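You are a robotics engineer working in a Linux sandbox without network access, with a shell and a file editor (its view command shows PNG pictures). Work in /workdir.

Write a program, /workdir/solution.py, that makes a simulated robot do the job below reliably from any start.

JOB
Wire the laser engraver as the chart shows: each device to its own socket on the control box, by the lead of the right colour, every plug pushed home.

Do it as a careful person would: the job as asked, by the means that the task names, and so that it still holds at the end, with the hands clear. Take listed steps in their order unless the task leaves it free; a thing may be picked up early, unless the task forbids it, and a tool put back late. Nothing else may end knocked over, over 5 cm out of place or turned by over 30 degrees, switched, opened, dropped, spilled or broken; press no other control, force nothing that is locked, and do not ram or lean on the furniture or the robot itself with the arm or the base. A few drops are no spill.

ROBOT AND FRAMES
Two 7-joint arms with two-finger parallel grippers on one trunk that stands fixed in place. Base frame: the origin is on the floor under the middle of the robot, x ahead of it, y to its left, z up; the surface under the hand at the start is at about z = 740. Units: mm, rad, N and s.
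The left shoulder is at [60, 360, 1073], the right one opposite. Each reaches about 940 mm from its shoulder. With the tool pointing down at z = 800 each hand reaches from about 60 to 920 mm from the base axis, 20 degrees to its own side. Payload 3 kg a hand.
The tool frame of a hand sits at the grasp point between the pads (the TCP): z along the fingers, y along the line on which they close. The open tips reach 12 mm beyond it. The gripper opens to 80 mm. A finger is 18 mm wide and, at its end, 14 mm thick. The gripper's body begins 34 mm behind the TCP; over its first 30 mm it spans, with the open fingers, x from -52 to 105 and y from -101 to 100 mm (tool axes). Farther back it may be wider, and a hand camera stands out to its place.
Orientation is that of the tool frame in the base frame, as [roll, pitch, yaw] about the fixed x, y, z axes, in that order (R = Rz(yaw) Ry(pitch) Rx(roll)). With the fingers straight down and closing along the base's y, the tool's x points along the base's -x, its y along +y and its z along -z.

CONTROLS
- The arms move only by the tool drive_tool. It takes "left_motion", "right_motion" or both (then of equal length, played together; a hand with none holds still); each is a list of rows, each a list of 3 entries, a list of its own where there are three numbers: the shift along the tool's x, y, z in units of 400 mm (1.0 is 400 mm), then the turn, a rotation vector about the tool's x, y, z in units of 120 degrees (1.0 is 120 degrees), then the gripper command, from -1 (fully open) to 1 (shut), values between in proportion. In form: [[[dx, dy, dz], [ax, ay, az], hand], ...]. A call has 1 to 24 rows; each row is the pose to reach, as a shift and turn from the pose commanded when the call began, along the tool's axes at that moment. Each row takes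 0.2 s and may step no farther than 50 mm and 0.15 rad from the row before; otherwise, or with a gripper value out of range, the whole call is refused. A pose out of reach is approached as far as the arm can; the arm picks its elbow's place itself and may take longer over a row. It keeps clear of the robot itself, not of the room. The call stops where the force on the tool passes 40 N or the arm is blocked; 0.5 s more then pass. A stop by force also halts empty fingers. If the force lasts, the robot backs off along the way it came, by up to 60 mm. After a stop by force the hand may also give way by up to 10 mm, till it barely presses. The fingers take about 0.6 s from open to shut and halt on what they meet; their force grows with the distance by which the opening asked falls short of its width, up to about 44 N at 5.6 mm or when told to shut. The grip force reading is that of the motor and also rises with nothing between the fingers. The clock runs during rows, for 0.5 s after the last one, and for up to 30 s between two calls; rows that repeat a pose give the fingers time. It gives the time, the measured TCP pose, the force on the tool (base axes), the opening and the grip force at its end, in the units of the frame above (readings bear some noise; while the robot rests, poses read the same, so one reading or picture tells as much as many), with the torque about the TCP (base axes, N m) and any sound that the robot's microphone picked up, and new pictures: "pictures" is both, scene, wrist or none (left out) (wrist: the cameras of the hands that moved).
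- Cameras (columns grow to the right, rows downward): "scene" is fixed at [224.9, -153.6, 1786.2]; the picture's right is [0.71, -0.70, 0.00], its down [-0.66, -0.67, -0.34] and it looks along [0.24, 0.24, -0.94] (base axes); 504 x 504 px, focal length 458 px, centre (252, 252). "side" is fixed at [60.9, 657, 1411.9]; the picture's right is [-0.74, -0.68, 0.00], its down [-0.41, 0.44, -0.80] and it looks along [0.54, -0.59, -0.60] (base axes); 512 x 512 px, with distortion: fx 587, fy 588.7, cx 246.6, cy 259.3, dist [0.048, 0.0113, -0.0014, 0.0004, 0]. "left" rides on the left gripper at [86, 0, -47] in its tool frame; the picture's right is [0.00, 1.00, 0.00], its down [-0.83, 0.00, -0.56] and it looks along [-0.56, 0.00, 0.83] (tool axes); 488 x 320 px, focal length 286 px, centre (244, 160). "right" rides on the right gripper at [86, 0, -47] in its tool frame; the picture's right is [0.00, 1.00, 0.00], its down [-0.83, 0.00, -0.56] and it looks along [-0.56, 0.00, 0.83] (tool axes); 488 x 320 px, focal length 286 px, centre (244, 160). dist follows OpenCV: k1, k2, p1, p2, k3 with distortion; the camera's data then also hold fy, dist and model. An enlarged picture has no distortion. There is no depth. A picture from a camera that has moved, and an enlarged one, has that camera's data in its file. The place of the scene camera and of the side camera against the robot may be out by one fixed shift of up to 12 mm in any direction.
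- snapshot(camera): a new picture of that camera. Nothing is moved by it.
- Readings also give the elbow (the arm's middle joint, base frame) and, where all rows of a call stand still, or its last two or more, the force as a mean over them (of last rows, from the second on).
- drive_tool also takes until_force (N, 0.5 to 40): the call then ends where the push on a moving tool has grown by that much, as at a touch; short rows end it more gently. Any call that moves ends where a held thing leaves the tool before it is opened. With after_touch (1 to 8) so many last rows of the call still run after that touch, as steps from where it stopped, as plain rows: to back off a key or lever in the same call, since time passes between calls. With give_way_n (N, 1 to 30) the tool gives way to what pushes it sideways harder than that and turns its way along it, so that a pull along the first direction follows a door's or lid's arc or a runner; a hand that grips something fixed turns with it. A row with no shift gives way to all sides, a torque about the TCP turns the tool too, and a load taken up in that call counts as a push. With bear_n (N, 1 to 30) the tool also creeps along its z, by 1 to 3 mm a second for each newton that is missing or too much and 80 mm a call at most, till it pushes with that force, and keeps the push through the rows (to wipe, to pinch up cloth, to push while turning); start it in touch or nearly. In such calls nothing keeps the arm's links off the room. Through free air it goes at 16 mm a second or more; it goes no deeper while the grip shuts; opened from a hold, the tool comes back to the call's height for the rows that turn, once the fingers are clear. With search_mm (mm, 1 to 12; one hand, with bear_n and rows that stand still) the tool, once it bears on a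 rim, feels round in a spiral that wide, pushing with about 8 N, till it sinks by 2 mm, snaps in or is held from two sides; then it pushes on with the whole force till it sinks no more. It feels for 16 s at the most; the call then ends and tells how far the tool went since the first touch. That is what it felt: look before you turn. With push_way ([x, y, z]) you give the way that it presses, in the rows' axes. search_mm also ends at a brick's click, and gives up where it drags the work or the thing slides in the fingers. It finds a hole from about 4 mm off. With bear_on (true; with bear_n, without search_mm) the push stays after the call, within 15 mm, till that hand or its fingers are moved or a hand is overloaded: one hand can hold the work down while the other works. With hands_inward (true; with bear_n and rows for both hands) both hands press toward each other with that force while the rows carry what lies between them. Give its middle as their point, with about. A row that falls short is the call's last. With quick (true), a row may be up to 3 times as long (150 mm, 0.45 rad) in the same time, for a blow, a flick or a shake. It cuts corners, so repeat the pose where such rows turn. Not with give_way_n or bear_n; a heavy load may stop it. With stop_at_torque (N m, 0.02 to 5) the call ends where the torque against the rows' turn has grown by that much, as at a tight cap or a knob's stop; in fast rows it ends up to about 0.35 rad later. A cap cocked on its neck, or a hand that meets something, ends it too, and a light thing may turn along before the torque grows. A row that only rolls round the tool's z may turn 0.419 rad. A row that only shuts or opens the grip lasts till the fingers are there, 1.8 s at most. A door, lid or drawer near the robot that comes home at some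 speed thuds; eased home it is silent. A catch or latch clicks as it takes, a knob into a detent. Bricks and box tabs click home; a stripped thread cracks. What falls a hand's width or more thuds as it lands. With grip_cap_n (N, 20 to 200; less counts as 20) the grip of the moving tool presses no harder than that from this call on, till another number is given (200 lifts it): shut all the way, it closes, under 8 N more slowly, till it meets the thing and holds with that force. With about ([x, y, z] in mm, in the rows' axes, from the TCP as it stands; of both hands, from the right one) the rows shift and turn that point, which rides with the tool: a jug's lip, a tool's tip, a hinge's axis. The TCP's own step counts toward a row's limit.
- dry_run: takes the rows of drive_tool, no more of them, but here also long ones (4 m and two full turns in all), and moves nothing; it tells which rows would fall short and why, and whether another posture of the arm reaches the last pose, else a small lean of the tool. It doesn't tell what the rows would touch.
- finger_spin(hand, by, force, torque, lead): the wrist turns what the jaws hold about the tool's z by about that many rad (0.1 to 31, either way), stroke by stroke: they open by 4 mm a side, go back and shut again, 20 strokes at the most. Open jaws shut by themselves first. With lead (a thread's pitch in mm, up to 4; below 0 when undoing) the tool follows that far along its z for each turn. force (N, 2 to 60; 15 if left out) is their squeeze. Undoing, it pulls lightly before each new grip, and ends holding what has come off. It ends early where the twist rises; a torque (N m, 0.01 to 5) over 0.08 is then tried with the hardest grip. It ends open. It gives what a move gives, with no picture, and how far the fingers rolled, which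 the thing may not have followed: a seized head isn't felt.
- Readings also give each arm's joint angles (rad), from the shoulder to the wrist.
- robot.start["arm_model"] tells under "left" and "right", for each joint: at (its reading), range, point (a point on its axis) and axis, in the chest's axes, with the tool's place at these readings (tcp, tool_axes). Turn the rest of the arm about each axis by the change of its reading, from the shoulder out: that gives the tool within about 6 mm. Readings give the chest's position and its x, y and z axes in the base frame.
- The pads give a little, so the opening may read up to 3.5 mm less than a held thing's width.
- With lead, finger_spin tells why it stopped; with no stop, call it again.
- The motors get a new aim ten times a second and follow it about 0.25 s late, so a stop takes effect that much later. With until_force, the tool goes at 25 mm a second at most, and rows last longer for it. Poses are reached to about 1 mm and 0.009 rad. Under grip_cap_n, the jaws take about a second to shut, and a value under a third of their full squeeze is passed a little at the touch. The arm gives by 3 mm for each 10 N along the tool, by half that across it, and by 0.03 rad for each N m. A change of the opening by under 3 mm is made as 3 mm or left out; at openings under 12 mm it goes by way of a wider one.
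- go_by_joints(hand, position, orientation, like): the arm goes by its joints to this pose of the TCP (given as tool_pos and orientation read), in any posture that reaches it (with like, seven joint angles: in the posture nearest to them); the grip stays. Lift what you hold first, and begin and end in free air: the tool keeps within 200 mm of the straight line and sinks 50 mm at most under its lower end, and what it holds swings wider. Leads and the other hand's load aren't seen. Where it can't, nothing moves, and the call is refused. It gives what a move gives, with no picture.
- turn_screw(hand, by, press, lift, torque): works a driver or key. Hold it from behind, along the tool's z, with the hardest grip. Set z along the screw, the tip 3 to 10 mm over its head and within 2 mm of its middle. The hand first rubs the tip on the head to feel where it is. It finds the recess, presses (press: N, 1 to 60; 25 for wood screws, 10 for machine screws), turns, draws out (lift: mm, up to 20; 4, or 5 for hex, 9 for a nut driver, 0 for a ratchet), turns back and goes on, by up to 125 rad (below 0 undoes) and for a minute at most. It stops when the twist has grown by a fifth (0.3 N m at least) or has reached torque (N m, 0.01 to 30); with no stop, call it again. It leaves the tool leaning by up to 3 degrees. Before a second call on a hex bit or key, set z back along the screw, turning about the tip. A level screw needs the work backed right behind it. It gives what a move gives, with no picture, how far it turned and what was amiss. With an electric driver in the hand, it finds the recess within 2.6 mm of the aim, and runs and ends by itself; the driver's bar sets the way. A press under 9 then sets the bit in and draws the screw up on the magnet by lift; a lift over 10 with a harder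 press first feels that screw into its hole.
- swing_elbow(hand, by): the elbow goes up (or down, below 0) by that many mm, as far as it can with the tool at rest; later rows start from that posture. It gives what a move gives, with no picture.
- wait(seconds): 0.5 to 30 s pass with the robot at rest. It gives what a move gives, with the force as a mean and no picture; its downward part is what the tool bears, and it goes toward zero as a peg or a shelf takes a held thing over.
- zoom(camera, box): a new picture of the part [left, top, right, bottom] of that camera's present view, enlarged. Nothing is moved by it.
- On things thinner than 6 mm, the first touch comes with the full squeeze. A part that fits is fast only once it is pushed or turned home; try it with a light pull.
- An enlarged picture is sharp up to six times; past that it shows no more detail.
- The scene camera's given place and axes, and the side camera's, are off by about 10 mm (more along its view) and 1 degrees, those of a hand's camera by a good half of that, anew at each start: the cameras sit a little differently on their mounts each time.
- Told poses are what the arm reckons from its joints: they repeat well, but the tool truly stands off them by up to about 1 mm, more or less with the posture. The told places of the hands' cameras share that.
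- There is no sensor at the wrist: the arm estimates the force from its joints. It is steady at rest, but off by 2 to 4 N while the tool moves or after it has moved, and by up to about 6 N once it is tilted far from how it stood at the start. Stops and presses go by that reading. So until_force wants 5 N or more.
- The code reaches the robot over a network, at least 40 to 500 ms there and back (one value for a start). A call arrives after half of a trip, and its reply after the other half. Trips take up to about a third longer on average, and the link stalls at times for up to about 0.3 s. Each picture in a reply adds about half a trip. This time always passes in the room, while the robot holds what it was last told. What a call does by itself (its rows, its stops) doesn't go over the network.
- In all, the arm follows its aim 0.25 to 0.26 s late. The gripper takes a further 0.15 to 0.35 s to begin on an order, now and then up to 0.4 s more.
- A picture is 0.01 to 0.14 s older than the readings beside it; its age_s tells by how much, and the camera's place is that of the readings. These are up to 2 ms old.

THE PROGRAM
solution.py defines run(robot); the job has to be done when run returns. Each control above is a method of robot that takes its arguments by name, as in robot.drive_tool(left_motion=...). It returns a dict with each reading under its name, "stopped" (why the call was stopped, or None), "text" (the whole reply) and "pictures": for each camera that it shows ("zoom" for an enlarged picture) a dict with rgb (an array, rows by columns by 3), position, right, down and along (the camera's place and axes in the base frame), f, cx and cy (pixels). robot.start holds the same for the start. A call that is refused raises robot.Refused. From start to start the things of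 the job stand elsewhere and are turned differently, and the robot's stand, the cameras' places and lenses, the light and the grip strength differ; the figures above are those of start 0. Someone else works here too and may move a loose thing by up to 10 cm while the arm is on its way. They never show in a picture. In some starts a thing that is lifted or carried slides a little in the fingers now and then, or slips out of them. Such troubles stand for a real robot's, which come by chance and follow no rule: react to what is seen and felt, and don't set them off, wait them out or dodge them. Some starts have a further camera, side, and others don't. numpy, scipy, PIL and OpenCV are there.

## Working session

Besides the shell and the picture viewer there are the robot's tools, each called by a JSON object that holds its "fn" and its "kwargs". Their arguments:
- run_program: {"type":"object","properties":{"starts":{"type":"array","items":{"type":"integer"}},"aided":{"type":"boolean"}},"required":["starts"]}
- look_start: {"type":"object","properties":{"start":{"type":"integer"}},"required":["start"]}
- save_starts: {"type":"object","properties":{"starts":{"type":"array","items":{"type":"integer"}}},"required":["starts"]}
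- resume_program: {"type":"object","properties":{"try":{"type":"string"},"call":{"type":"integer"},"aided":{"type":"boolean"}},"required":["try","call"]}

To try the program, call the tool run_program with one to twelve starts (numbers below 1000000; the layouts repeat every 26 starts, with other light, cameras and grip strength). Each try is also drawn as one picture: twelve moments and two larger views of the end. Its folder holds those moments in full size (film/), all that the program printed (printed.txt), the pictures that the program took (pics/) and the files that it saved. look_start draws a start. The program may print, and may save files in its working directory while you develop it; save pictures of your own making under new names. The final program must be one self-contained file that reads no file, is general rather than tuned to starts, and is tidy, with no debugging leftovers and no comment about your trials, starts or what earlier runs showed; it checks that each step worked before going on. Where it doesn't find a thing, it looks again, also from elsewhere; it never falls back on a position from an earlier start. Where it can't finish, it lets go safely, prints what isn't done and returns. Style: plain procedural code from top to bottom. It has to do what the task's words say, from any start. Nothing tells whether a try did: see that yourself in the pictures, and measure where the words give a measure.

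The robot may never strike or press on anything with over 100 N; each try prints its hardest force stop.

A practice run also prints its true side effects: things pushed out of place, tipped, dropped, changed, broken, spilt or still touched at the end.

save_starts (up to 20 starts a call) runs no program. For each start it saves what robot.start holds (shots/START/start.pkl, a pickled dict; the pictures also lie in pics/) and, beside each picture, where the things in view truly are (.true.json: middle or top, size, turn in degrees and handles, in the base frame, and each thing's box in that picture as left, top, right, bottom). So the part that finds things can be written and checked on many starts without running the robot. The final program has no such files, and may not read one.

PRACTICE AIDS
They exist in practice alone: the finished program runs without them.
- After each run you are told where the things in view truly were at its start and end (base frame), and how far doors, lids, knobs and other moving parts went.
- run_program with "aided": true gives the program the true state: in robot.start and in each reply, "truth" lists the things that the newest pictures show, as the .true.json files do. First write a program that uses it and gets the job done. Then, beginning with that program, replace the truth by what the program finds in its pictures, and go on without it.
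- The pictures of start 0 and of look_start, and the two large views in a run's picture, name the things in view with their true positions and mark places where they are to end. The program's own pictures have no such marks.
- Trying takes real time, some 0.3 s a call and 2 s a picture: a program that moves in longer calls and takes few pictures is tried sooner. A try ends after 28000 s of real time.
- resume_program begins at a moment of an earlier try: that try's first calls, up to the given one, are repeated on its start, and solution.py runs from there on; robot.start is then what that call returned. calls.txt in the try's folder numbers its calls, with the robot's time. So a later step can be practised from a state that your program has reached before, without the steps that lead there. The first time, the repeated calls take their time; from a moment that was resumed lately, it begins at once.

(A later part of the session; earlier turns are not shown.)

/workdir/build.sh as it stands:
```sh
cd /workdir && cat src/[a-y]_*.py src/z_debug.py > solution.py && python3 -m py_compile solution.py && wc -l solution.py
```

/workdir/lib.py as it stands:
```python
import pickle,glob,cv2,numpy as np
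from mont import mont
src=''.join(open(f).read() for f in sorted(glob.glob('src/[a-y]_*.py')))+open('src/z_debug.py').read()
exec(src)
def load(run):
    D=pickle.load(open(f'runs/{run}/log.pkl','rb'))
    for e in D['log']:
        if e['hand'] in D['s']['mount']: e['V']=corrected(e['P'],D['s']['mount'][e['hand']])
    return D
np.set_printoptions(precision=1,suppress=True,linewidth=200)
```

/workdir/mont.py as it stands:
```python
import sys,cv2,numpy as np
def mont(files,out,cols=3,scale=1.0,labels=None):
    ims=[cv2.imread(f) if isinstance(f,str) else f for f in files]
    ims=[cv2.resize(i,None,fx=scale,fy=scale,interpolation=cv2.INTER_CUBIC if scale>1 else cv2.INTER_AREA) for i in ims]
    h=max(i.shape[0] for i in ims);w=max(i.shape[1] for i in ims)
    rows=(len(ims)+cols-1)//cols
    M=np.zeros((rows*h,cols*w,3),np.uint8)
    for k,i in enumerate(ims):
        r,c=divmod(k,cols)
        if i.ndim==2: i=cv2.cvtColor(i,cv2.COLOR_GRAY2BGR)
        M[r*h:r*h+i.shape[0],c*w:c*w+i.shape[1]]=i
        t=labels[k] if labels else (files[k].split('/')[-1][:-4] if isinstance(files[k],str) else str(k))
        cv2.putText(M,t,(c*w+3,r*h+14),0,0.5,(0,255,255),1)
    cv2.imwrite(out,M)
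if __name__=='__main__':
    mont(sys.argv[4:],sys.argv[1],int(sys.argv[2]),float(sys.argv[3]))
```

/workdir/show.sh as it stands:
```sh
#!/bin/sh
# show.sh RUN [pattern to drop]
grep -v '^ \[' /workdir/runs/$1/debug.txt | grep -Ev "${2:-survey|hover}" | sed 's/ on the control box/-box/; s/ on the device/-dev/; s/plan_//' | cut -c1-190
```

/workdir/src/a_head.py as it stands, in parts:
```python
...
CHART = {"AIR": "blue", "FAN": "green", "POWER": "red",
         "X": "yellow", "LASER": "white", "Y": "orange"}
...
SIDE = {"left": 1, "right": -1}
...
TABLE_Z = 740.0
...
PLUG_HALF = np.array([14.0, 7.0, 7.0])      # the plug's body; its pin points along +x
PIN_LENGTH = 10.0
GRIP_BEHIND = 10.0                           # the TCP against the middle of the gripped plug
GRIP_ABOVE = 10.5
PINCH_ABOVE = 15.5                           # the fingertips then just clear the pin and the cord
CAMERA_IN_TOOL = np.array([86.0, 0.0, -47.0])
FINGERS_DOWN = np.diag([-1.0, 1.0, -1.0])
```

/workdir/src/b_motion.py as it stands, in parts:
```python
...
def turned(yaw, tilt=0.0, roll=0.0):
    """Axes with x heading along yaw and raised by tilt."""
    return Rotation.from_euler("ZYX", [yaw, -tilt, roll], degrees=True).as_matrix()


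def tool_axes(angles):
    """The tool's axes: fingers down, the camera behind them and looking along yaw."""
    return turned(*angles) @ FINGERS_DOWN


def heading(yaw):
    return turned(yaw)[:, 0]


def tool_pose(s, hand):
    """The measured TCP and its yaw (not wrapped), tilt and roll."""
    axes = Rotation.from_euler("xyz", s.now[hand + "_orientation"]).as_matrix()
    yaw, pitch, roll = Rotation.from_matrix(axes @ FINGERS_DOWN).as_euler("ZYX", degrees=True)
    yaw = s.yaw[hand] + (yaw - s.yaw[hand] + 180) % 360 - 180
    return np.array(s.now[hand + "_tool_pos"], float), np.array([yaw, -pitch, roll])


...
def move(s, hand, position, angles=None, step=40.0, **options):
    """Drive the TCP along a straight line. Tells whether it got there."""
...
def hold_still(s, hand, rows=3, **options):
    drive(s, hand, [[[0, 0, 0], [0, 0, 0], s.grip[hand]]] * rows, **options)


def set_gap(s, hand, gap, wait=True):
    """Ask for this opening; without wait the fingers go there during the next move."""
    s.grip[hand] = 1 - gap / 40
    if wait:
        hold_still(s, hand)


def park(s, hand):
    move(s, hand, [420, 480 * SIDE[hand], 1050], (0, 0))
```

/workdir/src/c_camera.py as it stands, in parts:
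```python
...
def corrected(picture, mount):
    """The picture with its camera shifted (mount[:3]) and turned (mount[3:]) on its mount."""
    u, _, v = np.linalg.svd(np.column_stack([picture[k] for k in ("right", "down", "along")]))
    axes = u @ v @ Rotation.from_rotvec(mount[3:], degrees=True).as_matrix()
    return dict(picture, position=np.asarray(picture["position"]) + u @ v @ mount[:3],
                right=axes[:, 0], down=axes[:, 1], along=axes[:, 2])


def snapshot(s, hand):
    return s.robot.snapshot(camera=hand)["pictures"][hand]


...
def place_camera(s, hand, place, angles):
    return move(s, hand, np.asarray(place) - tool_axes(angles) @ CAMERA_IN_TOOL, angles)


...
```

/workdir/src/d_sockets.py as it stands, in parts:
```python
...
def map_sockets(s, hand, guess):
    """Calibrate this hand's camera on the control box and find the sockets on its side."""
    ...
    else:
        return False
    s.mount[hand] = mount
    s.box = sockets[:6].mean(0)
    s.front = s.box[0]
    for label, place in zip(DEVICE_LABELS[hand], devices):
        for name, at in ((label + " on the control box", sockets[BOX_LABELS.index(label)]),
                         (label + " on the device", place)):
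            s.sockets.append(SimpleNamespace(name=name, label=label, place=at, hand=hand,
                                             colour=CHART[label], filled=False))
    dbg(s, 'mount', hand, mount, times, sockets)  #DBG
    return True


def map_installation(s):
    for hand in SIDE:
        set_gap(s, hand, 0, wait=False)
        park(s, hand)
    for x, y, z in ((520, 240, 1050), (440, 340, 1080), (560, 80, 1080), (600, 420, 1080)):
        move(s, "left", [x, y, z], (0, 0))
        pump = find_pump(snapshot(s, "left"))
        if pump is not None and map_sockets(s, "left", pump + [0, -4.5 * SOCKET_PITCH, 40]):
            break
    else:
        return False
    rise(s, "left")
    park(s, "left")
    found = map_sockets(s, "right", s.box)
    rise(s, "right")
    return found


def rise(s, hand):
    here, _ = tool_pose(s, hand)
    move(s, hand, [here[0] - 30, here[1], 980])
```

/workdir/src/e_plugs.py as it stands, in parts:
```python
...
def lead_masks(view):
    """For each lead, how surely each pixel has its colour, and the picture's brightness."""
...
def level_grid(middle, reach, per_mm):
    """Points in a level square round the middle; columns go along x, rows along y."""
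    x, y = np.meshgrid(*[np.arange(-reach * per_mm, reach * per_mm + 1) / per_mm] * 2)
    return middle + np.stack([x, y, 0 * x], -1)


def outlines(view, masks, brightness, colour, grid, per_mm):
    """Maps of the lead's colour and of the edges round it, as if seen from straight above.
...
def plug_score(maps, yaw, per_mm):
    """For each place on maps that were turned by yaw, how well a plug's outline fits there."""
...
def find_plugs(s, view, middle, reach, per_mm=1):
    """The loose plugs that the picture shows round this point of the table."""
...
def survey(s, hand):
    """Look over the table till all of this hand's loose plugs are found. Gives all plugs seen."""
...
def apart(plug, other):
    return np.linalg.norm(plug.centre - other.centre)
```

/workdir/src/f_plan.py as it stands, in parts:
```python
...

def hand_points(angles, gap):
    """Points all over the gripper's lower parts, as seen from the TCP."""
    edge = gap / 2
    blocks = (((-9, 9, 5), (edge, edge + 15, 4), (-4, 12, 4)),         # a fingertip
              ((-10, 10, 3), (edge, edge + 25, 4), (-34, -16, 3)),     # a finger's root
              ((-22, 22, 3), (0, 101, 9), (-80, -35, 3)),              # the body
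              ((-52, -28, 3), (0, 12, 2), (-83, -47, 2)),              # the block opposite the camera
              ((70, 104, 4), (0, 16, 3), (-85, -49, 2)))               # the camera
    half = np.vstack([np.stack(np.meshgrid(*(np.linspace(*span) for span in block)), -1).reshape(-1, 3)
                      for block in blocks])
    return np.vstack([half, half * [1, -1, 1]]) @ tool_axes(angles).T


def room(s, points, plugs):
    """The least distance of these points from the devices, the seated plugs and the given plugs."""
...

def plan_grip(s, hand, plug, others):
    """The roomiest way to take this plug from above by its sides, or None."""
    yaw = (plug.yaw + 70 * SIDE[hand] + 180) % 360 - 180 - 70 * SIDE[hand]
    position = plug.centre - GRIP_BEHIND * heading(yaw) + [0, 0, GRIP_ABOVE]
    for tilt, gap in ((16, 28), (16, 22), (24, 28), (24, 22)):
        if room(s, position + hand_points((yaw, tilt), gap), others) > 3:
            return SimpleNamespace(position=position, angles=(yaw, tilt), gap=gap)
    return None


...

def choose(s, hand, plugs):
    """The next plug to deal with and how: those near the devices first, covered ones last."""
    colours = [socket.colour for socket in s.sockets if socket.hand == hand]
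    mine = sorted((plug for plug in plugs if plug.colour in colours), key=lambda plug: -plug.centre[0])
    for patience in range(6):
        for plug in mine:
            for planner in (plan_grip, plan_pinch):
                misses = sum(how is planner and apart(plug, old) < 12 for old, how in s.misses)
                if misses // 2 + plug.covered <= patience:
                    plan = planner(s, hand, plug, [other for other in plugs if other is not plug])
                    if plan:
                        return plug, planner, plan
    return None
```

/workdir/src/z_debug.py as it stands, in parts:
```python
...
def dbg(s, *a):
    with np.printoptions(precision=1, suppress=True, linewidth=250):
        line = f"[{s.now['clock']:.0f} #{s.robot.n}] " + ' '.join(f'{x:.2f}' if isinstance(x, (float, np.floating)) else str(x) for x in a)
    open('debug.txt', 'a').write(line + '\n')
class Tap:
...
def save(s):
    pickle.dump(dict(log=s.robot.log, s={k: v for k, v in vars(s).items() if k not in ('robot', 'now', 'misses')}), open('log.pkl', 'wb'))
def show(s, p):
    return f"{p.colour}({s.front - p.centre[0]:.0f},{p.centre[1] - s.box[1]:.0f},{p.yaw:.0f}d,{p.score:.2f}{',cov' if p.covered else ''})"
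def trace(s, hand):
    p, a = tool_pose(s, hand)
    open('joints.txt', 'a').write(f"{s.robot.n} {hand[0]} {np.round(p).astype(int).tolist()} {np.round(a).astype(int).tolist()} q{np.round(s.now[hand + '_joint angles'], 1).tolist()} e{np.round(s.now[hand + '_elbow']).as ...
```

```bash
cd /workdir; ./show.sh 013_start0 | head -58; grep ' r ' runs/013_start0/joints.txt | sed -n '14,75p' | cut -c1-120
```

```text
[34 #28] mount left [-0.4 -5.6  0.   0.2 -0.2 -0.5] [7 8 8 6 6 5 5 6 4] [[614.7 111.7 781.5]
[63 #54] mount right [-1.  -1.7  5.1  0.   0.1  0. ] [5 6 7 7 7 8 4 4 3] [[ 615.5  110.3  780.6]
[73 #60] choice blue(62,11,-80d,0.72) pinch [10 16] 40.00
[84 #65] gripped 26.60
[89 #67] put down [-64.2  50.   -0.5] 26.60
[90 #68] MISS left [485.7  71.1 763. ] [ 9.9 16.1 -0.2] [-0.3  0.9 14. ] [0.  0.  0.1] stopped in row 2 (left hand): the force on the tool changed by as much as was asked; the commanded pose
[130 #89] choice blue(125,72,80d,0.39) pinch [70 16] 30.65
[145 #94] gripped 13.30
[148 #96] put down [-4.8 40.   0.6] 13.30
[162 #104] choice blue(118,93,-80d,0.61) pinch [25 16] 42.67
[172 #109] gripped 26.60
[176 #111] put down [-9.8 50.  -0.2] 26.60
[187 #119] choice blue(114,136,-60d,0.70) grip [-60.  16.] 28
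[198 #124] gripped 12.90
[213 #130] insert AIR-dev snap [17.9 -0.9  0. ] 6.80 12.90 : it sank and bears ag
[223 #137] choice blue(124,87,-70d,0.71) grip [-70.  16.] 28
[235 #142] gripped 12.90
[250 #148] insert AIR-box snap [16.2 -1.5  0.2] 7.00 12.90 : it sank and bears ag
[258 #155] choice red(188,27,-80d,0.72) grip [-80.  16.] 28
[270 #160] gripped 12.90
[297 #166] insert POWER-dev snap [16.4 -0.4 -0.1] 7.10 12.90 : it sank and bears ag
[306 #173] choice red(234,51,-80d,0.70) grip [-80.  16.] 28
[318 #178] gripped 12.90
[350 #184] insert POWER-box None [12.2 -1.9  2.3] 3.10 12.90 
[361 #186] insert POWER-box None [12.8  0.1  3.1] 3.50 12.90 : it sank and bears ag
[367 #189] put down [-88.1   0.  -34.3] 12.90
[379 #197] choice red(118,20,-60d,0.68) grip [-60.  16.] 28
[390 #202] gripped 12.90
[410 #208] insert POWER-box None [14.1 -0.2  0.3] 5.00 12.90 : it sank and bears ag
[412 #209] MISS left [598.   30.6 792.7] [-0.7 13.5 -0.6] [-7.7 -0.2 -0.4] [-0.2 -0.7  0.3] None [1.39, 0.88, -0.79, 1.97, 0.98, 0.5, -0.04]
[412 #209] push on snap [16.4 -0.4 -0.1] [-26.0, 5.6, 5.6]
[415 #211] MISS left [575.2  30.6 842.3] [-0.8 12.9 -0.3] [ 7.1  0.7 -0.7] [ 0.1  0.4 -0.4] None [1.47, 0.76, -0.88, 2.05, 0.9, 0.53, 0.01]
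[420 #216] choice green(265,93,-70d,0.68) grip [-70.  16.] 28
[432 #221] gripped 12.90
[454 #227] insert FAN-dev snap [15.3 -0.7 -1.1] 8.90 12.90 : it sank and bears ag
[464 #234] choice green(301,79,-110d,0.70) grip [-110.   16.] 28
[475 #239] gripped 12.90
[496 #245] insert FAN-box snap [14.7  0.   0.1] 7.10 12.90 : it sank and bears ag
[508 #253] choice orange(24,-210,60d,0.73) pinch [-5 16] 43.29
[517 #258] gripped 29.60
[523 #260] put down [-103.9    0.     0.7] 29.60
[534 #268] choice orange(78,-218,50d,0.73) grip [50. 24.] 28
[544 #273] gripped 12.90
[566 #279] insert Y-dev None [12.7 -1.1  0.8] 3.60 12.90 ): it sank and bears a
[578 #281] insert Y-dev None [13.5 -1.   1.3] 4.70 12.90 ): it sank and bears a
[580 #282] MISS right [ 598.5 -181.3  791. ] [ 2.3 22.1 -0.5] [-8.1  0.1  0.4] [-0.1 -0.8 -0.2] None [0.33, 0.7, 0.19, 1.85, 2.29, -0.38, -1.96]
[580 #282] push on snap [15.4 -0.9  1.7] [-19.5, -2.0, 3.2]
[583 #284] MISS right [ 575.8 -181.8  841.3] [ 2.2 21.4 -0.7] [ 6.3 -0.6 -0.6] [-0.1  0.4  0.4] None [0.23, 0.59, 0.3, 1.91, 2.31, -0.44, -2.0]
[585 #286] MISS right [517.9 -49.7 954.2] [  0. -22.   0.] [  52.3 -128.5  -33. ] [ 2.1 42.6 -0.4] None [0.3, 0.44, 0.18, 1.85, 2.72, -0.57, -2.4]
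[587 #288] MISS right [397.9 -49.7 954.2] [  0. -22.   0.] [ 167.2 -124.5  -32.6] [ 2.1 41.9 -0.4] None [0.42, 0.44, 0.04, 1.84, 2.85, -0.57, -2.51]
[589 #290] MISS right [ 527.9 -239.7  954.2] [  0. -22.   0.] [ 36.2  64.1 -33.1] [ 2.1 41.9 -0.4] None [0.41, 0.43, 0.04, 1.85, 2.85, -0.56, -2.51]
[591 #292] MISS right [ 407.9 -239.7  954.2] [  0. -22.   0.] [152.4  62.1 -34. ] [ 2.1 41.2 -0.1] None [0.39, 0.42, 0.05, 1.86, 2.86, -0.57, -2.52]
[592 #294] MISS right [467.9 100.3 954.2] [  0. -22.   0.] [  90.8 -275.2  -34.2] [ 2.1 41.2 -0.1] None [0.4, 0.42, 0.05, 1.86, 2.86, -0.57, -2.51]
[594 #296] MISS right [ 527.9 -419.7  954.2] [  0. -22.   0.] [ 29.4 240.2 -34.4] [ 2.  40.8  0.3] None [0.38, 0.42, 0.06, 1.87, 2.87, -0.57, -2.53]
[596 #298] MISS right [ 407.9 -419.7  954.2] [  0. -22.   0.] [142.2 229.5 -34.8] [ 1.9 39.8  0.7] None [0.32, 0.4, 0.1, 1.9, 2.88, -0.56, -2.56]
[598 #300] MISS right [ 347.9 -139.7  954.2] [  0. -22.   0.] [197.7 -50.1 -35.1] [ 2.  39.4  0.3] None [0.33, 0.39, 0.1, 1.91, 2.87, -0.57, -2.55]
[600 #302] MISS right [ 562.9 -119.7  954.2] [  0. -22.   0.] [-18.  -69.1 -36.1] [ 1.9 39.   0.7] None [0.31, 0.4, 0.12, 1.91, 2.88, -0.57, -2.56]
[600 #303] choice orange(58,-128,70d,0.47) pinch [-20  16] 40.00
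55 r [515, -444, 979] [-12, 10, 0] q[-0.3, -0.2, 0.1, 2.6, 0.0, 0.6, 0.0] e[83, -358, 1399] F[2, -1, 0] g0.0  
56 r [420, -480, 1052] [0, 0, 0] q[-0.3, -0.5, 0.0, 2.6, 0.0, 1.0, -0.3] e[-14, -333, 1390] F[2, -1, 0] g0.0  
250 r [517, -50, 954] [0, -22, 0] q[0.1, 0.4, 0.5, 1.9, 0.0, 1.2, 0.6] e[238, -304, 1341] F[-1, 0, -1] g0.0  
252 r [398, -50, 955] [0, -22, 0] q[0.1, 0.1, 0.6, 2.3, 0.2, 1.1, 0.5] e[147, -307, 1383] F[-1, 1, -1] g0.0  
254 r [589, -199, 899] [-5, 5, 0] q[-0.0, 0.3, 0.3, 2.3, -0.2, 0.6, 0.5] e[216, -337, 1359] F[0, 0, 1] g42.9  
256 r [590, -201, 808] [-5, 16, 0] q[0.2, 0.5, -0.0, 2.3, -0.7, 0.1, 1.0] e[267, -311, 1320] F[2, -1, 1] g42.9  
257 r [590, -200, 762] [-5, 16, 0] q[0.3, 0.6, -0.1, 2.3, -0.7, 0.0, 1.0] e[292, -290, 1292] F[2, -1, 2] g42.9  
258 r [590, -200, 762] [-5, 16, 0] q[0.3, 0.6, -0.1, 2.3, -0.7, 0.0, 1.0] e[292, -290, 1292] F[2, -1, 2] g29.6  
259 r [589, -200, 781] [-5, 16, 0] q[0.3, 0.5, -0.1, 2.3, -0.7, 0.1, 1.0] e[282, -298, 1304] F[2, -2, 1] g29.6  
260 r [486, -200, 780] [-5, 16, 0] q[0.8, 0.4, -0.5, 2.6, -0.8, -0.1, 1.2] e[232, -251, 1328] F[2, -1, 0] g29.6  
261 r [486, -200, 764] [-5, 16, 0] q[0.8, 0.5, -0.5, 2.6, -0.8, -0.2, 1.3] e[241, -234, 1314] F[1, -1, 1] g29.6  
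262 r [486, -200, 764] [-5, 16, 0] q[0.8, 0.5, -0.5, 2.6, -0.8, -0.2, 1.3] e[241, -234, 1314] F[1, -1, 1] g39.6  
263 r [471, -199, 813] [-5, 16, 0] q[0.7, 0.3, -0.5, 2.6, -0.9, -0.0, 1.3] e[204, -280, 1355] F[1, -1, -1] g39.6  
264 r [460, -199, 920] [-5, 16, 0] q[0.6, -0.1, -0.3, 2.8, -0.5, 0.3, 0.9] e[102, -357, 1397] F[1, -1, -1] g39.6  
265 r [519, -50, 954] [0, -22, 0] q[0.7, 0.3, -0.2, 1.9, 0.3, 1.3, 0.4] e[208, -252, 1343] F[0, 0, 0] g0.0  
267 r [398, -51, 955] [0, -22, 0] q[0.8, 0.1, -0.1, 2.3, 0.3, 1.1, 0.5] e[139, -296, 1383] F[0, 1, 1] g0.0  
269 r [530, -215, 899] [50, 5, 0] q[0.5, 0.1, -0.2, 2.5, 0.2, 0.5, -0.7] e[167, -319, 1379] F[0, -2, 0] g28.1  
271 r [531, -215, 803] [50, 23, 0] q[0.1, 0.4, 0.3, 2.4, 1.5, 0.1, -2.0] e[252, -317, 1333] F[1, -2, 1] g28.1  
272 r [531, -215, 757] [50, 24, 0] q[0.1, 0.5, 0.3, 2.3, 1.8, 0.1, -2.4] e[288, -312, 1301] F[1, -2, 1] g28.1  
273 r [531, -215, 757] [50, 24, 0] q[0.1, 0.5, 0.3, 2.3, 1.8, 0.1, -2.4] e[288, -312, 1302] F[1, -2, 1] g12.9  
274 r [530, -215, 782] [50, 24, 0] q[0.1, 0.5, 0.3, 2.3, 1.7, 0.1, -2.2] e[270, -317, 1319] F[2, -1, -1] g12.9  
275 r [496, -208, 812] [50, 24, 0] q[0.1, 0.3, 0.4, 2.5, 1.6, 0.1, -2.1] e[232, -316, 1347] F[1, -1, 0] g12.9  
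276 r [496, -181, 816] [0, 24, 0] q[0.9, 0.5, -0.4, 2.2, 2.7, -0.2, -2.1] e[213, -207, 1318] F[2, -2, 1] g12.9  
277 r [575, -180, 811] [0, 24, 0] q[0.5, 0.6, -0.0, 1.9, 2.4, -0.3, -2.0] e[275, -235, 1285] F[0, -2, 0] g12.9  
278 r [575, -180, 790] [0, 24, 0] q[0.6, 0.7, -0.1, 1.9, 2.4, -0.3, -1.9] e[279, -224, 1274] F[1, -1, 1] g12.9  
279 r [588, -181, 790] [3, 23, -1] q[0.4, 0.7, 0.1, 1.9, 2.3, -0.3, -2.0] e[296, -245, 1268] F[3, 0, 1] g12.9  stopped i
280 r [575, -181, 789] [0, 23, 0] q[0.6, 0.7, -0.0, 1.9, 2.3, -0.3, -1.9] e[280, -227, 1274] F[3, -2, 0] g12.9  
281 r [588, -181, 791] [2, 22, 0] q[0.4, 0.7, 0.1, 1.9, 2.3, -0.3, -1.9] e[300, -253, 1267] F[3, 0, -1] g12.9  stopped i
282 r [590, -181, 791] [2, 21, -1] q[0.3, 0.7, 0.2, 1.9, 2.3, -0.4, -2.0] e[306, -259, 1263] F[-20, -2, 3] g12.9 snap 
283 r [591, -181, 791] [2, 21, -1] q[0.3, 0.7, 0.2, 1.9, 2.3, -0.4, -1.9] e[305, -259, 1263] F[0, -2, 0] g24.1  
284 r [582, -182, 841] [2, 22, 0] q[0.2, 0.6, 0.3, 1.9, 2.3, -0.4, -2.0] e[288, -281, 1293] F[0, -1, 0] g24.1  
285 r [571, -183, 920] [2, 22, 0] q[0.1, 0.4, 0.4, 1.9, 2.5, -0.6, -2.2] e[258, -303, 1326] F[3, -2, 1] g24.1  
286 r [570, -178, 921] [2, 21, 0] q[0.3, 0.4, 0.2, 1.8, 2.7, -0.6, -2.4] e[254, -285, 1325] F[2, -3, 0] g0.0  
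288 r [565, -174, 922] [2, 20, 0] q[0.4, 0.4, 0.0, 1.8, 2.8, -0.6, -2.5] e[249, -273, 1325] F[2, -2, -1] g0.0  
290 r [564, -176, 921] [2, 20, 0] q[0.4, 0.4, 0.0, 1.8, 2.8, -0.6, -2.5] e[248, -274, 1326] F[2, -1, -1] g0.0  
292 r [560, -178, 920] [2, 19, 0] q[0.4, 0.4, 0.1, 1.9, 2.9, -0.6, -2.5] e[248, -277, 1327] F[1, -1, 1] g0.0  
294 r [559, -175, 920] [2, 19, 0] q[0.4, 0.4, 0.1, 1.9, 2.9, -0.6, -2.5] e[247, -276, 1327] F[1, -1, 0] g0.0  
296 r [557, -180, 920] [2, 19, 0] q[0.4, 0.4, 0.1, 1.9, 2.9, -0.6, -2.5] e[247, -280, 1328] F[0, 0, 1] g0.0  
298 r [550, -190, 919] [2, 18, 1] q[0.3, 0.4, 0.1, 1.9, 2.9, -0.6, -2.6] e[245, -289, 1332] F[0, -1, 0] g0.0  
300 r [546, -190, 919] [2, 17, 0] q[0.3, 0.4, 0.1, 1.9, 2.9, -0.6, -2.6] e[244, -288, 1333] F[1, -1, 0] g0.0  
302 r [545, -189, 918] [2, 17, 1] q[0.3, 0.4, 0.1, 1.9, 2.9, -0.6, -2.6] e[245, -290, 1333] F[1, -2, 0] g0.0  
304 r [545, -187, 917] [1, 17, 1] q[0.3, 0.4, 0.1, 1.9, 2.9, -0.6, -2.5] e[245, -287, 1332] F[0, -2, 0] g40.0  
305 r [535, -187, 920] [1, 17, 1] q[0.3, 0.4, 0.1, 1.9, 2.9, -0.6, -2.5] e[237, -289, 1338] F[1, -2, -1] g40.0  
306 r [533, -185, 920] [1, 17, 1] q[0.3, 0.4, 0.1, 1.9, 2.9, -0.6, -2.5] e[238, -289, 1337] F[1, -2, 0] g0.0  
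308 r [530, -183, 919] [1, 17, 1] q[0.3, 0.4, 0.1, 2.0, 2.9, -0.6, -2.5] e[236, -288, 1338] F[0, -2, 0] g0.0  
310 r [530, -184, 918] [1, 17, 1] q[0.3, 0.4, 0.1, 2.0, 2.9, -0.6, -2.5] e[236, -288, 1339] F[1, -2, 0] g0.0  
312 r [527, -185, 918] [1, 16, 1] q[0.3, 0.4, 0.1, 2.0, 2.9, -0.6, -2.5] e[235, -291, 1340] F[1, -2, 0] g0.0  
314 r [526, -182, 917] [1, 16, 1] q[0.3, 0.4, 0.1, 2.0, 2.9, -0.6, -2.5] e[235, -290, 1340] F[1, -2, 0] g0.0  
316 r [525, -187, 918] [1, 16, 2] q[0.3, 0.4, 0.2, 2.0, 2.9, -0.6, -2.5] e[237, -294, 1339] F[1, 0, 1] g0.0  
318 r [520, -196, 917] [1, 15, 2] q[0.2, 0.3, 0.2, 2.0, 2.9, -0.6, -2.5] e[234, -302, 1343] F[1, -1, 0] g0.0  
320 r [516, -196, 917] [1, 15, 2] q[0.2, 0.3, 0.2, 2.0, 2.9, -0.6, -2.5] e[235, -303, 1343] F[1, -2, 0] g0.0  
322 r [516, -195, 916] [1, 15, 2] q[0.2, 0.3, 0.2, 2.0, 2.9, -0.6, -2.5] e[235, -302, 1343] F[1, -2, 0] g0.0  
324 r [517, -192, 914] [0, 15, 2] q[0.2, 0.4, 0.2, 2.0, 2.9, -0.6, -2.5] e[237, -300, 1341] F[0, -2, 0] g40.0  
325 r [507, -192, 920] [0, 15, 2] q[0.2, 0.3, 0.2, 2.0, 2.9, -0.6, -2.5] e[228, -302, 1347] F[2, -2, 1] g40.0  
326 r [507, -191, 920] [0, 15, 2] q[0.2, 0.3, 0.2, 2.0, 2.9, -0.6, -2.5] e[228, -301, 1347] F[2, -2, 1] g0.0  
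328 r [505, -189, 919] [0, 14, 2] q[0.2, 0.3, 0.2, 2.0, 2.9, -0.6, -2.5] e[228, -302, 1347] F[2, -2, 1] g0.0  
330 r [504, -190, 919] [0, 14, 2] q[0.2, 0.3, 0.2, 2.0, 2.9, -0.6, -2.5] e[228, -302, 1347] F[2, -2, 1] g0.0  
332 r [503, -191, 918] [0, 14, 3] q[0.2, 0.3, 0.3, 2.0, 2.9, -0.6, -2.5] e[228, -306, 1347] F[2, -2, 1] g0.0  
334 r [501, -188, 918] [0, 14, 3] q[0.2, 0.3, 0.3, 2.0, 2.9, -0.6, -2.5] e[228, -304, 1348] F[2, -2, 1] g0.0  
336 r [501, -192, 917] [0, 14, 3] q[0.2, 0.3, 0.3, 2.0, 2.9, -0.6, -2.5] e[228, -306, 1348] F[1, -1, 0] g0.0  
338 r [499, -198, 917] [0, 14, 3] q[0.1, 0.3, 0.3, 2.1, 2.9, -0.6, -2.5] e[227, -312, 1349] F[0, -1, 1] g0.0  
340 r [495, -197, 917] [0, 13, 3] q[0.1, 0.3, 0.3, 2.1, 2.9, -0.6, -2.5] e[228, -313, 1349] F[0, 0, 1] g0.0  
```

```bash
cd /workdir && cat > seq.py <<'E'
import sys
from lib import *
from t_det4 import draw
run=sys.argv[1]; want=[tuple(map(int,a.split('-'))) for a in sys.argv[2:]]
D=load(run); s=SimpleNamespace(**D['s'])
for k in s.sockets: k.filled=False
ims=[];lab=[]
for e in D['log']:
    if any(w[0]<=e['n']<=w[-1] for w in want):
        ims.append(e['P']['rgb'][...,::-1].copy()); lab.append(f"{e['n']} {e['tag']}")
mont(ims[:16],'v/a.png',4 if len(ims)>6 else 3 if len(ims)>4 else 2,1.0 if len(ims)>6 else 1.3,lab)
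E
python3 seq.py 013_start0 58 62 73 75 91 101 106 116 121 251 255 266 270
```

```text
(no output)
```

View /workdir/v/a.png

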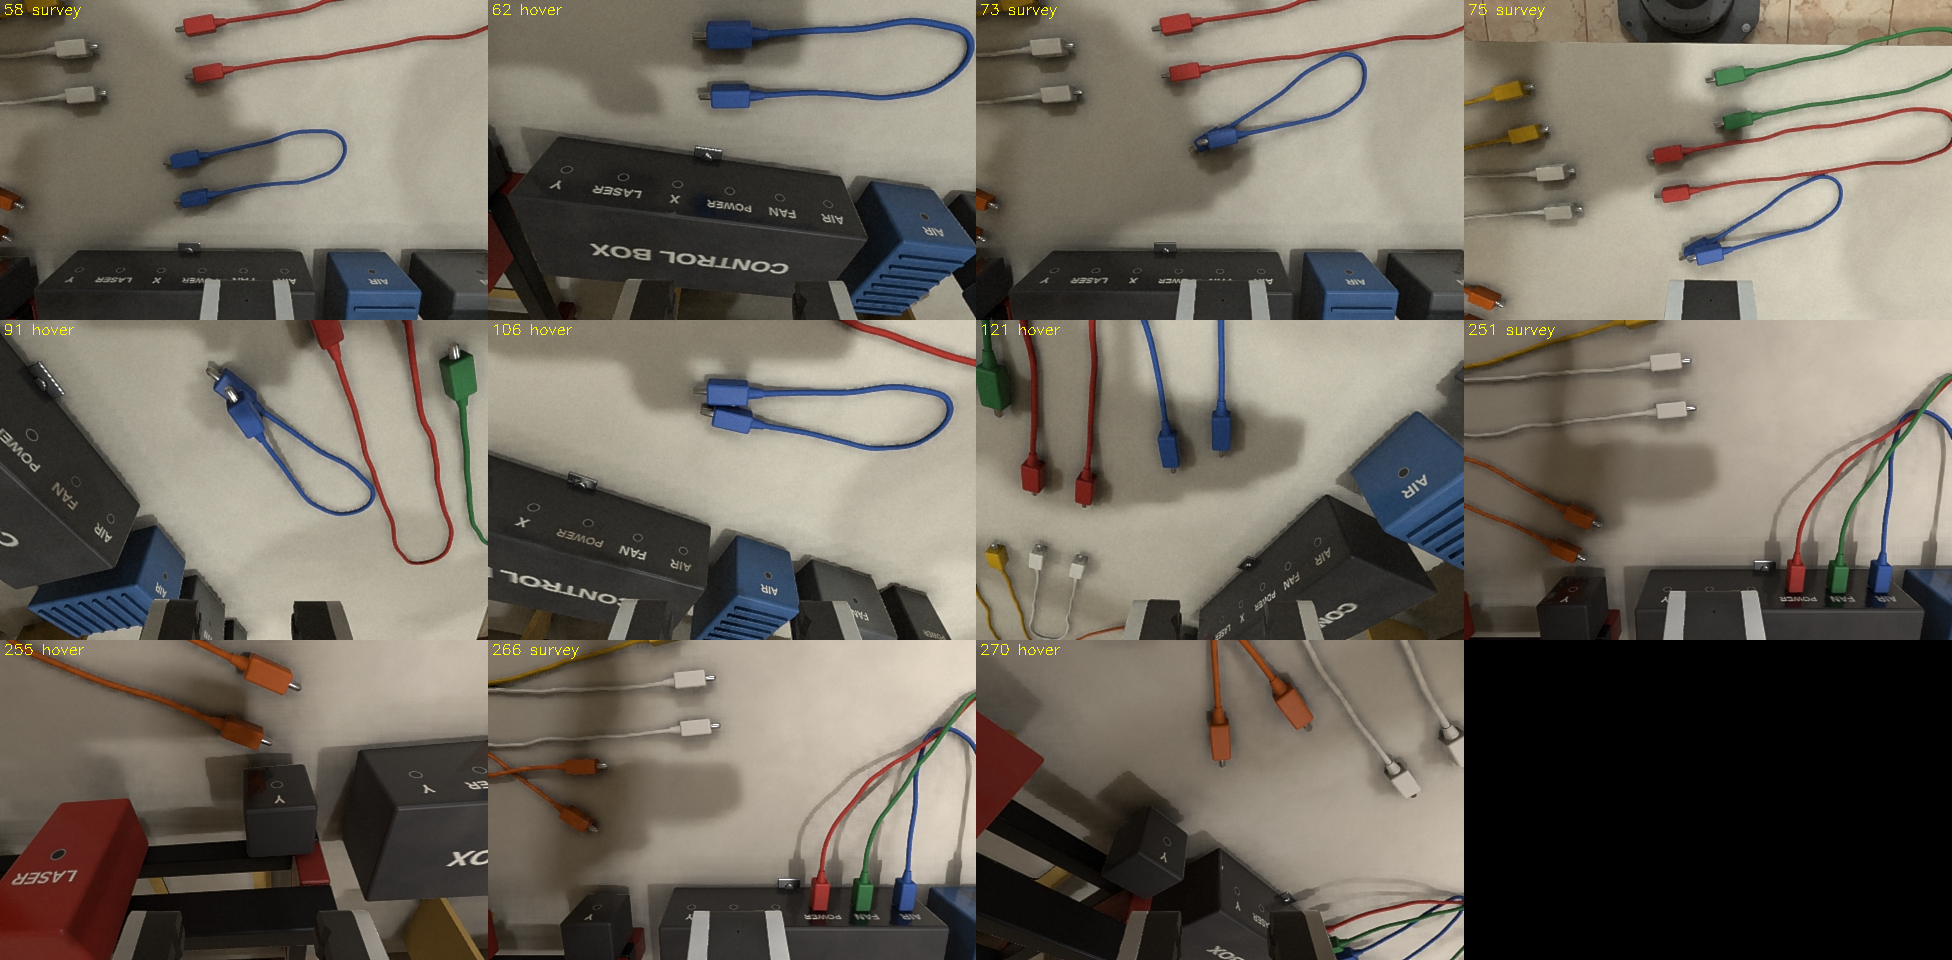

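```bash
cd /workdir && cat > solution.py <<'E'
import numpy as np
def run(robot):
    r=robot.start
    print(r['right_tool_pos'],r['right_joint angles'])
    r=robot.go_by_joints(hand='right',position=[400,-260,1050],orientation=[np.pi,0,np.pi],like=[0.1,0.1,0,2.05,0,1,0.1])
    print(r['clock'],r['right_tool_pos'],r['right_orientation'],r['right_joint angles'],r['stopped'],r.get('right_finger_gap'))
E
```

```text
(no output)
```

{"fn": "resume_program", "kwargs": {"try": "013_start0", "call": 288}}

```text
start 0: the program ran to its end; ended at 592 s after 1 calls; force stops 0; side effects: none; picture: runs/014_start0/film.png
truly, at the start (base frame, mm): blue lead middle [513.0, 109.0, 743.0]; blue plug middle [552.0, 19.0, 747.0], turned -91.0 degrees; blue plug middle [511.0, 11.0, 747.0], turned -83.0 degrees; green lead middle [304.0, 216.0, 742.0]; green plug middle [352.0, 97.0, 747.0], turned -147.0 degrees; green plug middle [310.0, 88.0, 747.0], turned -166.0 degrees; red lead middle [380.0, 190.0, 742.0]; red plug middle [427.0, 36.0, 747.0], turned -93.0 degrees; red plug middle [386.0, 29.0, 747.0], turned -133.0 degrees; yellow lead middle [388.0, -283.0, 742.0]; yellow plug middle [367.0, -111.0, 747.0], turned -115.0 degrees; yellow plug middle [326.0, -121.0, 747.0], turned -107.0 degrees; white lead middle [440.0, -218.0, 742.0]; white plug middle [448.0, -85.0, 747.0], turned -118.0 degrees; white plug middle [406.0, -89.0, 747.0], turned -92.0 degrees; orange lead middle [528.0, -277.0, 743.0]
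truly, at the end (base frame, mm): blue lead middle [508.0, 153.0, 762.0]; blue plug middle [600.0, 195.0, 780.0], turned 70.0 degrees; blue plug middle [600.0, 110.0, 781.0], turned 13.0 degrees; green lead middle [489.0, 186.0, 763.0]; green plug middle [601.0, 300.0, 780.0], turned 90.0 degrees; green plug middle [600.0, 70.0, 781.0], turned -2.0 degrees; red lead middle [478.0, 217.0, 756.0]; red plug middle [601.0, 405.0, 780.0], turned 133.0 degrees; red plug middle [600.0, 30.0, 781.0], turned 1.0 degrees; yellow lead middle [387.0, -283.0, 742.0]; yellow plug middle [367.0, -111.0, 747.0], turned -151.0 degrees; yellow plug middle [326.0, -121.0, 747.0], turned -107.0 degrees; white lead middle [436.0, -218.0, 742.0]; white plug middle [448.0, -85.0, 747.0], turned 112.0 degrees; white plug middle [406.0, -89.0, 747.0], turned -111.0 degrees; orange lead middle [507.0, -195.0, 765.0]
[565.2, -173.9, 921.5] [0.417, 0.435, 0.035, 1.84, 2.848, -0.571, -2.508]
592.4 [400.5, -259.5, 1050.2] [3.138, -0.002, 3.141] [0.321, -0.583, -0.035, 2.69, -0.019, 1.035, 0.302] None 0.0
```

```bash
cd /workdir && python3 - <<'E'
def sub(f,a,b,n=1):
    s=open(f).read(); assert s.count(a)>=1,(f,a); open(f,'w').write(s.replace(a,b) if n==0 else s.replace(a,b,n))
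f='src/f_plan.py'
s=open(f).read()
a=s.index('def plan_grip'); b=s.index('def choose')
s=s[:a]+'''def next_socket(s, plug):
    """A lead's first plug goes to its device, its second to the control box."""
    return [socket for socket in s.sockets if socket.colour == plug.colour and not socket.filled][-1]


def plan_grip(s, hand, plug, others):
    """A way to take this plug from above by its sides, or None."""
    yaw = (plug.yaw + 70 * SIDE[hand] + 180) % 360 - 180 - 70 * SIDE[hand]
    position = plug.centre - GRIP_BEHIND * heading(yaw) + [0, 0, GRIP_ABOVE]
    angles = (yaw, next_socket(s, plug).tilt)
    for opening in (28, 22):
        if room(s, position + hand_points(angles, opening), others) > 3:
            return SimpleNamespace(position=position, angles=angles, opening=opening)
    return None


def plan_pinch(s, hand, plug, others):
    """A way to pinch the plug's top, as square on as there is room, only to move it, or None."""
    for yaw in sorted(range(-90, 91, 5), key=lambda yaw: abs((plug.yaw - yaw + 45) % 90 - 45) + abs(yaw) / 5):
        opening = 2 * abs(heading(plug.yaw - yaw)[1::-1]) @ PLUG_HALF[:2] + 12
        position = plug.centre - 2 * heading(yaw) + [0, 0, PINCH_ABOVE]
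        for angles in ((yaw, 8), (yaw, 16)):
            if room(s, position + hand_points(angles, opening), others) > 3:
                return SimpleNamespace(position=position, angles=angles, opening=opening)
    return None


def free_place(s, plug, others):
    """The nearest other place for the plug with room all round it.

    The stiff cord may push the lead's second plug along, so that one needs room lengthwise.
    """
    def cost(place):
        shove = (place - plug.centre) @ heading(plug.yaw) * heading(plug.yaw)
        taken = [other.centre + part * shove * (other.colour == plug.colour)
                 for other in others for part in (0, 0.5, 1)]
        crowding = max([52 - np.linalg.norm(place - centre) for centre in taken], default=0)
        return abs(np.linalg.norm(place - plug.centre) - 25) + 20 * max(crowding, 0)

    return min((np.array([s.front - before, plug.centre[1] + aside, TABLE_Z + PLUG_HALF[2]])
                for before in range(130, 270, 10) for aside in range(-120, 121, 10)), key=cost)


'''+s[b:]
s=s.replace('def hand_points(angles, gap):','def hand_points(angles, opening):').replace('edge = gap / 2','edge = opening / 2')
open(f,'w').write(s)
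sub('src/d_sockets.py','''            s.sockets.append(SimpleNamespace(name=name, label=label, place=at, hand=hand,
                                             colour=CHART[label], filled=False))
''','''            far = np.linalg.norm((at - s.now["chest position"] - SHOULDER * [1, side, 1])[:2]) > 730
            tilt = 16 if far or name == "FAN on the device" else 8     # the fan stands tall
            s.sockets.append(SimpleNamespace(name=name, place=at, hand=hand, tilt=tilt,
                                             colour=CHART[label], filled=False))
''')
sub('src/a_head.py','CAMERA_IN_TOOL =','SHOULDER = np.array([60.0, 360.0, 0.0])     # the left one, from the chest\nCAMERA_IN_TOOL =')
sub('src/b_motion.py','''def set_gap(s, hand, gap, wait=True):
    """Ask for this opening; without wait the fingers go there during the next move."""
    s.grip[hand] = 1 - gap / 40''','''def set_opening(s, hand, opening, wait=True):
    """Ask for this opening; without wait the fingers go there during the next move."""
    s.grip[hand] = 1 - opening / 40''')
sub('src/d_sockets.py','set_gap','set_opening',0)
sub('src/b_motion.py','''def park(s, hand):
''','''def rise(s, hand):
    """Lift the empty hand over the devices and undo any twist that the arm has got into."""
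    here, (yaw, _, _) = tool_pose(s, hand)
    risen = move(s, hand, [min(here[0], s.front - 80), here[1], max(here[2], 930)], (yaw, 0))
    shoulder, _, upper_arm, _, forearm, _, _ = s.now[hand + "_joint angles"]
    if not risen or max(abs(shoulder), abs(upper_arm), abs(forearm)) > 1.5:
        dbg(s, 'UNTWIST', risen, s.now[hand + '_joint angles'])  #DBG
        try:
            s.now = s.robot.go_by_joints(hand=hand, position=[s.front - 220, here[1], 1050],
                                         orientation=[np.pi, 0, np.pi],
                                         like=s.robot.start[hand + "_joint angles"])
            s.yaw[hand] = 0.0
        except s.robot.Refused as refusal:
            print(f"The {hand} arm stays as it is: {refusal}")


def park(s, hand):
''')
s=open('src/d_sockets.py').read()
s=s[:s.index('    rise(s, "left")')]+'''    rise(s, "left")
    park(s, "left")
    if not map_sockets(s, "right", s.box):
        return False
    rise(s, "right")
    park(s, "right")
    return True


'''
open('src/d_sockets.py','w').write(s)
s=open('src/z_debug.py').read()
s+='''def peek(s, hand, socket, what):
    s.robot.tag = 'held'
    r = s.robot.snapshot(camera=hand)
    here, angles = tool_pose(s, hand)
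    T = [np.array(t['centre']) for t in r.get('truth') or [] if t['name'] == socket.colour + ' plug']
    T = [t for t in T if np.linalg.norm(t - here) < 40]
    s.robot.log[-1]['pose'] = (here, angles, socket.colour, what)
    if T: dbg(s, '   peek', what, 'plug-socket', T[0] - socket.place, 'plug-tcp', (T[0] - here) @ turned(angles[0]), angles)
'''
open('src/z_debug.py','w').write(s)
E
cat > src/g_hands.py <<'E'
# ---------------------------------------------------------------- handling plugs

def approach(s, hand, plug, planner, plan, others):
    """Hover over the plug, look at it anew and lower the open fingers round it."""
    set_opening(s, hand, plan.opening, wait=False)
    if not move(s, hand, [*plan.position[:2], 900], (plan.angles[0], 0)):
        return False
    s.robot.tag = 'hover'  #DBG
    near = find_plugs(s, corrected(snapshot(s, hand), s.mount[hand]), plug.centre, 45, per_mm=2)
    dbg(s, 'hover', *[show(s, p) for p in near])  #DBG
    again = [other for other in near if other.colour == plug.colour and apart(plug, other) < 12]
    if not again:
        return False
    plug.centre = again[0].centre
    plug.yaw += (again[0].yaw - plug.yaw + 90) % 180 - 90
    plan = planner(s, hand, plug, others) or plan
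    set_opening(s, hand, plan.opening, wait=False)
    return (move(s, hand, plan.position + [0, 0, 45], plan.angles, step=25)
            and move(s, hand, plan.position, step=10, until_force=10))


def gap(s, hand):
    return s.now[hand + "_finger_gap"]


def holding(s, hand):
    return 10 < gap(s, hand) < 15


def let_go(s, hand):
    """Open the fingers a little and draw them up and back."""
    set_opening(s, hand, max(gap(s, hand) + 10, 24))
    here, (yaw, tilt, _) = tool_pose(s, hand)
    move(s, hand, here + 50 * turned(yaw, tilt)[:, 2], step=20)


def put_down(s, hand, plug, height, others):
    """Lay the held plug on a free place of the table; height is the TCP's over its middle."""
    taken = list(others)
    for _ in range(3):
        here, _ = tool_pose(s, hand)
        plug.centre = np.array([*here[:2], plug.centre[2]])
        place = free_place(s, plug, taken) + [0, 0, height + 0.5]
        level = max(here[2], place[2] + 18)
        dbg(s, 'put down', place - here, gap(s, hand))  #DBG
        if gap(s, hand) < 2:
            break
        for point in ([*here[:2], level], [*place[:2], level]):
            if not move(s, hand, point, until_force=15):
                break
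        here, _ = tool_pose(s, hand)
        if move(s, hand, [*here[:2], place[2]], step=10, until_force=8):
            break
        taken.append(SimpleNamespace(centre=place, colour=None))
    let_go(s, hand)


def carry(s, hand, socket):
    """Take the held plug to just before the socket, turning it upright and clear of the devices."""
    here, (yaw, tilt, _) = tool_pose(s, hand)
    before = (socket.place + s.offset[hand]
              + [-PLUG_HALF[0] - PIN_LENGTH - GRIP_BEHIND - 7, 0, GRIP_ABOVE])
    clear = min(here[0], s.front - 120)
    way = ((here + [0, 0, 25], (yaw, tilt)),
           ([clear, here[1] + 0.2 * (before[1] - here[1]), here[2] + 55], (yaw, 0)),
           ([s.front - 120, before[1], before[2] + 25], (0, 0)),
           (before + [0, 0, 20], (0, tilt)), (before, (0, tilt)))
    peek(s, hand, socket, 'grip')  #DBG
    for place, angles in way:
        if not (move(s, hand, place, angles, until_force=15) and holding(s, hand)):
            dbg(s, 'carry failed', s.now[hand + '_finger_gap'], s.now[hand + '_ft_force'])  #DBG
            return False
    peek(s, hand, socket, 'before')  #DBG
    return True


def snapped(s):
    return "snap" in (s.now.get("heard") or "")


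def push_home(s, hand):
    move(s, hand, tool_pose(s, hand)[0] + [10, 0, 0], step=2, until_force=36)


def insert(s, hand, socket):
    """Feel the pin into the socket and push till the plug snaps home."""
    start, angles = tool_pose(s, hand)
    for search in (5, 10):
        hold_still(s, hand, bear_n=30, search_mm=search, push_way=tool_axes(angles)[0].tolist())
        here, _ = tool_pose(s, hand)
        depth = s.now.get(f"the {hand} tool went since the first touch", [0])[0]
        dbg(s, 'insert', socket.name, s.now.get('heard'), here - start, depth, gap(s, hand), (s.now['stopped'] or '')[28:50])  #DBG
        if not snapped(s) and depth > 2:
            peek(s, hand, socket, 'stuck')  #DBG
            push_home(s, hand)
            dbg(s, 'push on', s.now.get('heard'), tool_pose(s, hand)[0] - start, s.now[hand + '_ft_force'])  #DBG
        if snapped(s):
            s.offset[hand] += np.clip((here - start) * [0, 0.5, 0.5], -1, 1)
            return True
        move(s, hand, start, angles, step=10)
        peek(s, hand, socket, 'back')  #DBG
        if not holding(s, hand):
            break
    return False


def plug_in(s, hand, plug, others):
    """Bring the gripped plug home, or else lay it down again."""
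    socket = next_socket(s, plug)
    if not holding(s, hand):
        let_go(s, hand)
    elif carry(s, hand, socket) and insert(s, hand, socket):
        socket.filled = True
        let_go(s, hand)
    else:
        put_down(s, hand, plug, GRIP_ABOVE, others)


def wire_side(s, hand):
    for _ in range(20):
        if all(socket.filled for socket in s.sockets if socket.hand == hand):
            break
        set_opening(s, hand, 0, wait=False)
        plugs = survey(s, hand)
        choice = choose(s, hand, plugs)
        if choice is None:
            break
        plug, planner, plan = choice
        others = [other for other in plugs if other is not plug]
        dbg(s, 'choice', show(s, plug), planner.__name__, np.array(plan.angles), plan.opening)  #DBG
        s.misses.append((SimpleNamespace(centre=plug.centre), planner))
        if approach(s, hand, plug, planner, plan, others):
            set_opening(s, hand, 0)
            dbg(s, 'gripped', gap(s, hand))  #DBG
            if planner is plan_grip:
                plug_in(s, hand, plug, others)
            else:
                put_down(s, hand, plug, PINCH_ABOVE, others)
        rise(s, hand)
        save(s)  #DBG


def stands_out(view, socket):
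    """How far the plug stands out from its home, or None where none is seen."""
    home = socket.place - [PLUG_HALF[0], 0, 0]
    grid = level_grid(home, 30, 3)
    score = plug_score(outlines(view, *lead_masks(view), socket.colour, grid, 3), 0, 3)
    score[(abs(grid - home + [4, 0, 0]) > [8, 4, 1]).any(-1)] = 0
    dbg(None, 'seat', socket.name, score.max(), grid[np.unravel_index(score.argmax(), score.shape)] - home)  #DBG
    return home[0] - grid[..., 0].flat[score.argmax()] if score.max() > 0.25 else None


def check_side(s, hand):
    """Look at each seated plug from above."""
    for socket in sorted(s.sockets, key=lambda socket: abs(socket.place[1] - s.box[1])):
        if socket.hand == hand and socket.filled:
            place_camera(s, hand, [s.front - 100, socket.place[1], 1010], (0, -10))
            s.robot.tag = 'seat'  #DBG
            stands_out(corrected(snapshot(s, hand), s.mount[hand]), socket)


def run(robot):
    robot = Tap(robot)  #DBG
    s = SimpleNamespace(robot=robot, now=robot.start, yaw={"left": 0.0, "right": 0.0},
                        grip={"left": -1.0, "right": -1.0}, mount={}, sockets=[], misses=[],
                        offset={hand: np.zeros(3) for hand in SIDE})
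    if not map_installation(s):
        print("Not done: the sockets were not found, so no lead is plugged in.")
        return
    for hand in SIDE:
        wire_side(s, hand)
        check_side(s, hand)
        park(s, hand)
    save(s)  #DBG
    missing = [socket.name for socket in s.sockets if not socket.filled]
    print("Not done: no plug in " + ", ".join(missing) if missing else "All twelve plugs are home.")
E
python3 - <<'E'
s=open('/workdir/src/z_debug.py').read()
s=s.replace('''        line = f"[{s.now['clock']:.0f} #{s.robot.n}] " + ''','''        line = (f"[{s.now['clock']:.0f} #{s.robot.n}] " if s else '   ') + ''')
open('/workdir/src/z_debug.py','w').write(s)
E
sh build.sh; python3 -m pyflakes solution.py 2>&1 | head
```

```text
750 solution.py
python3.13: No module named pyflakes
```

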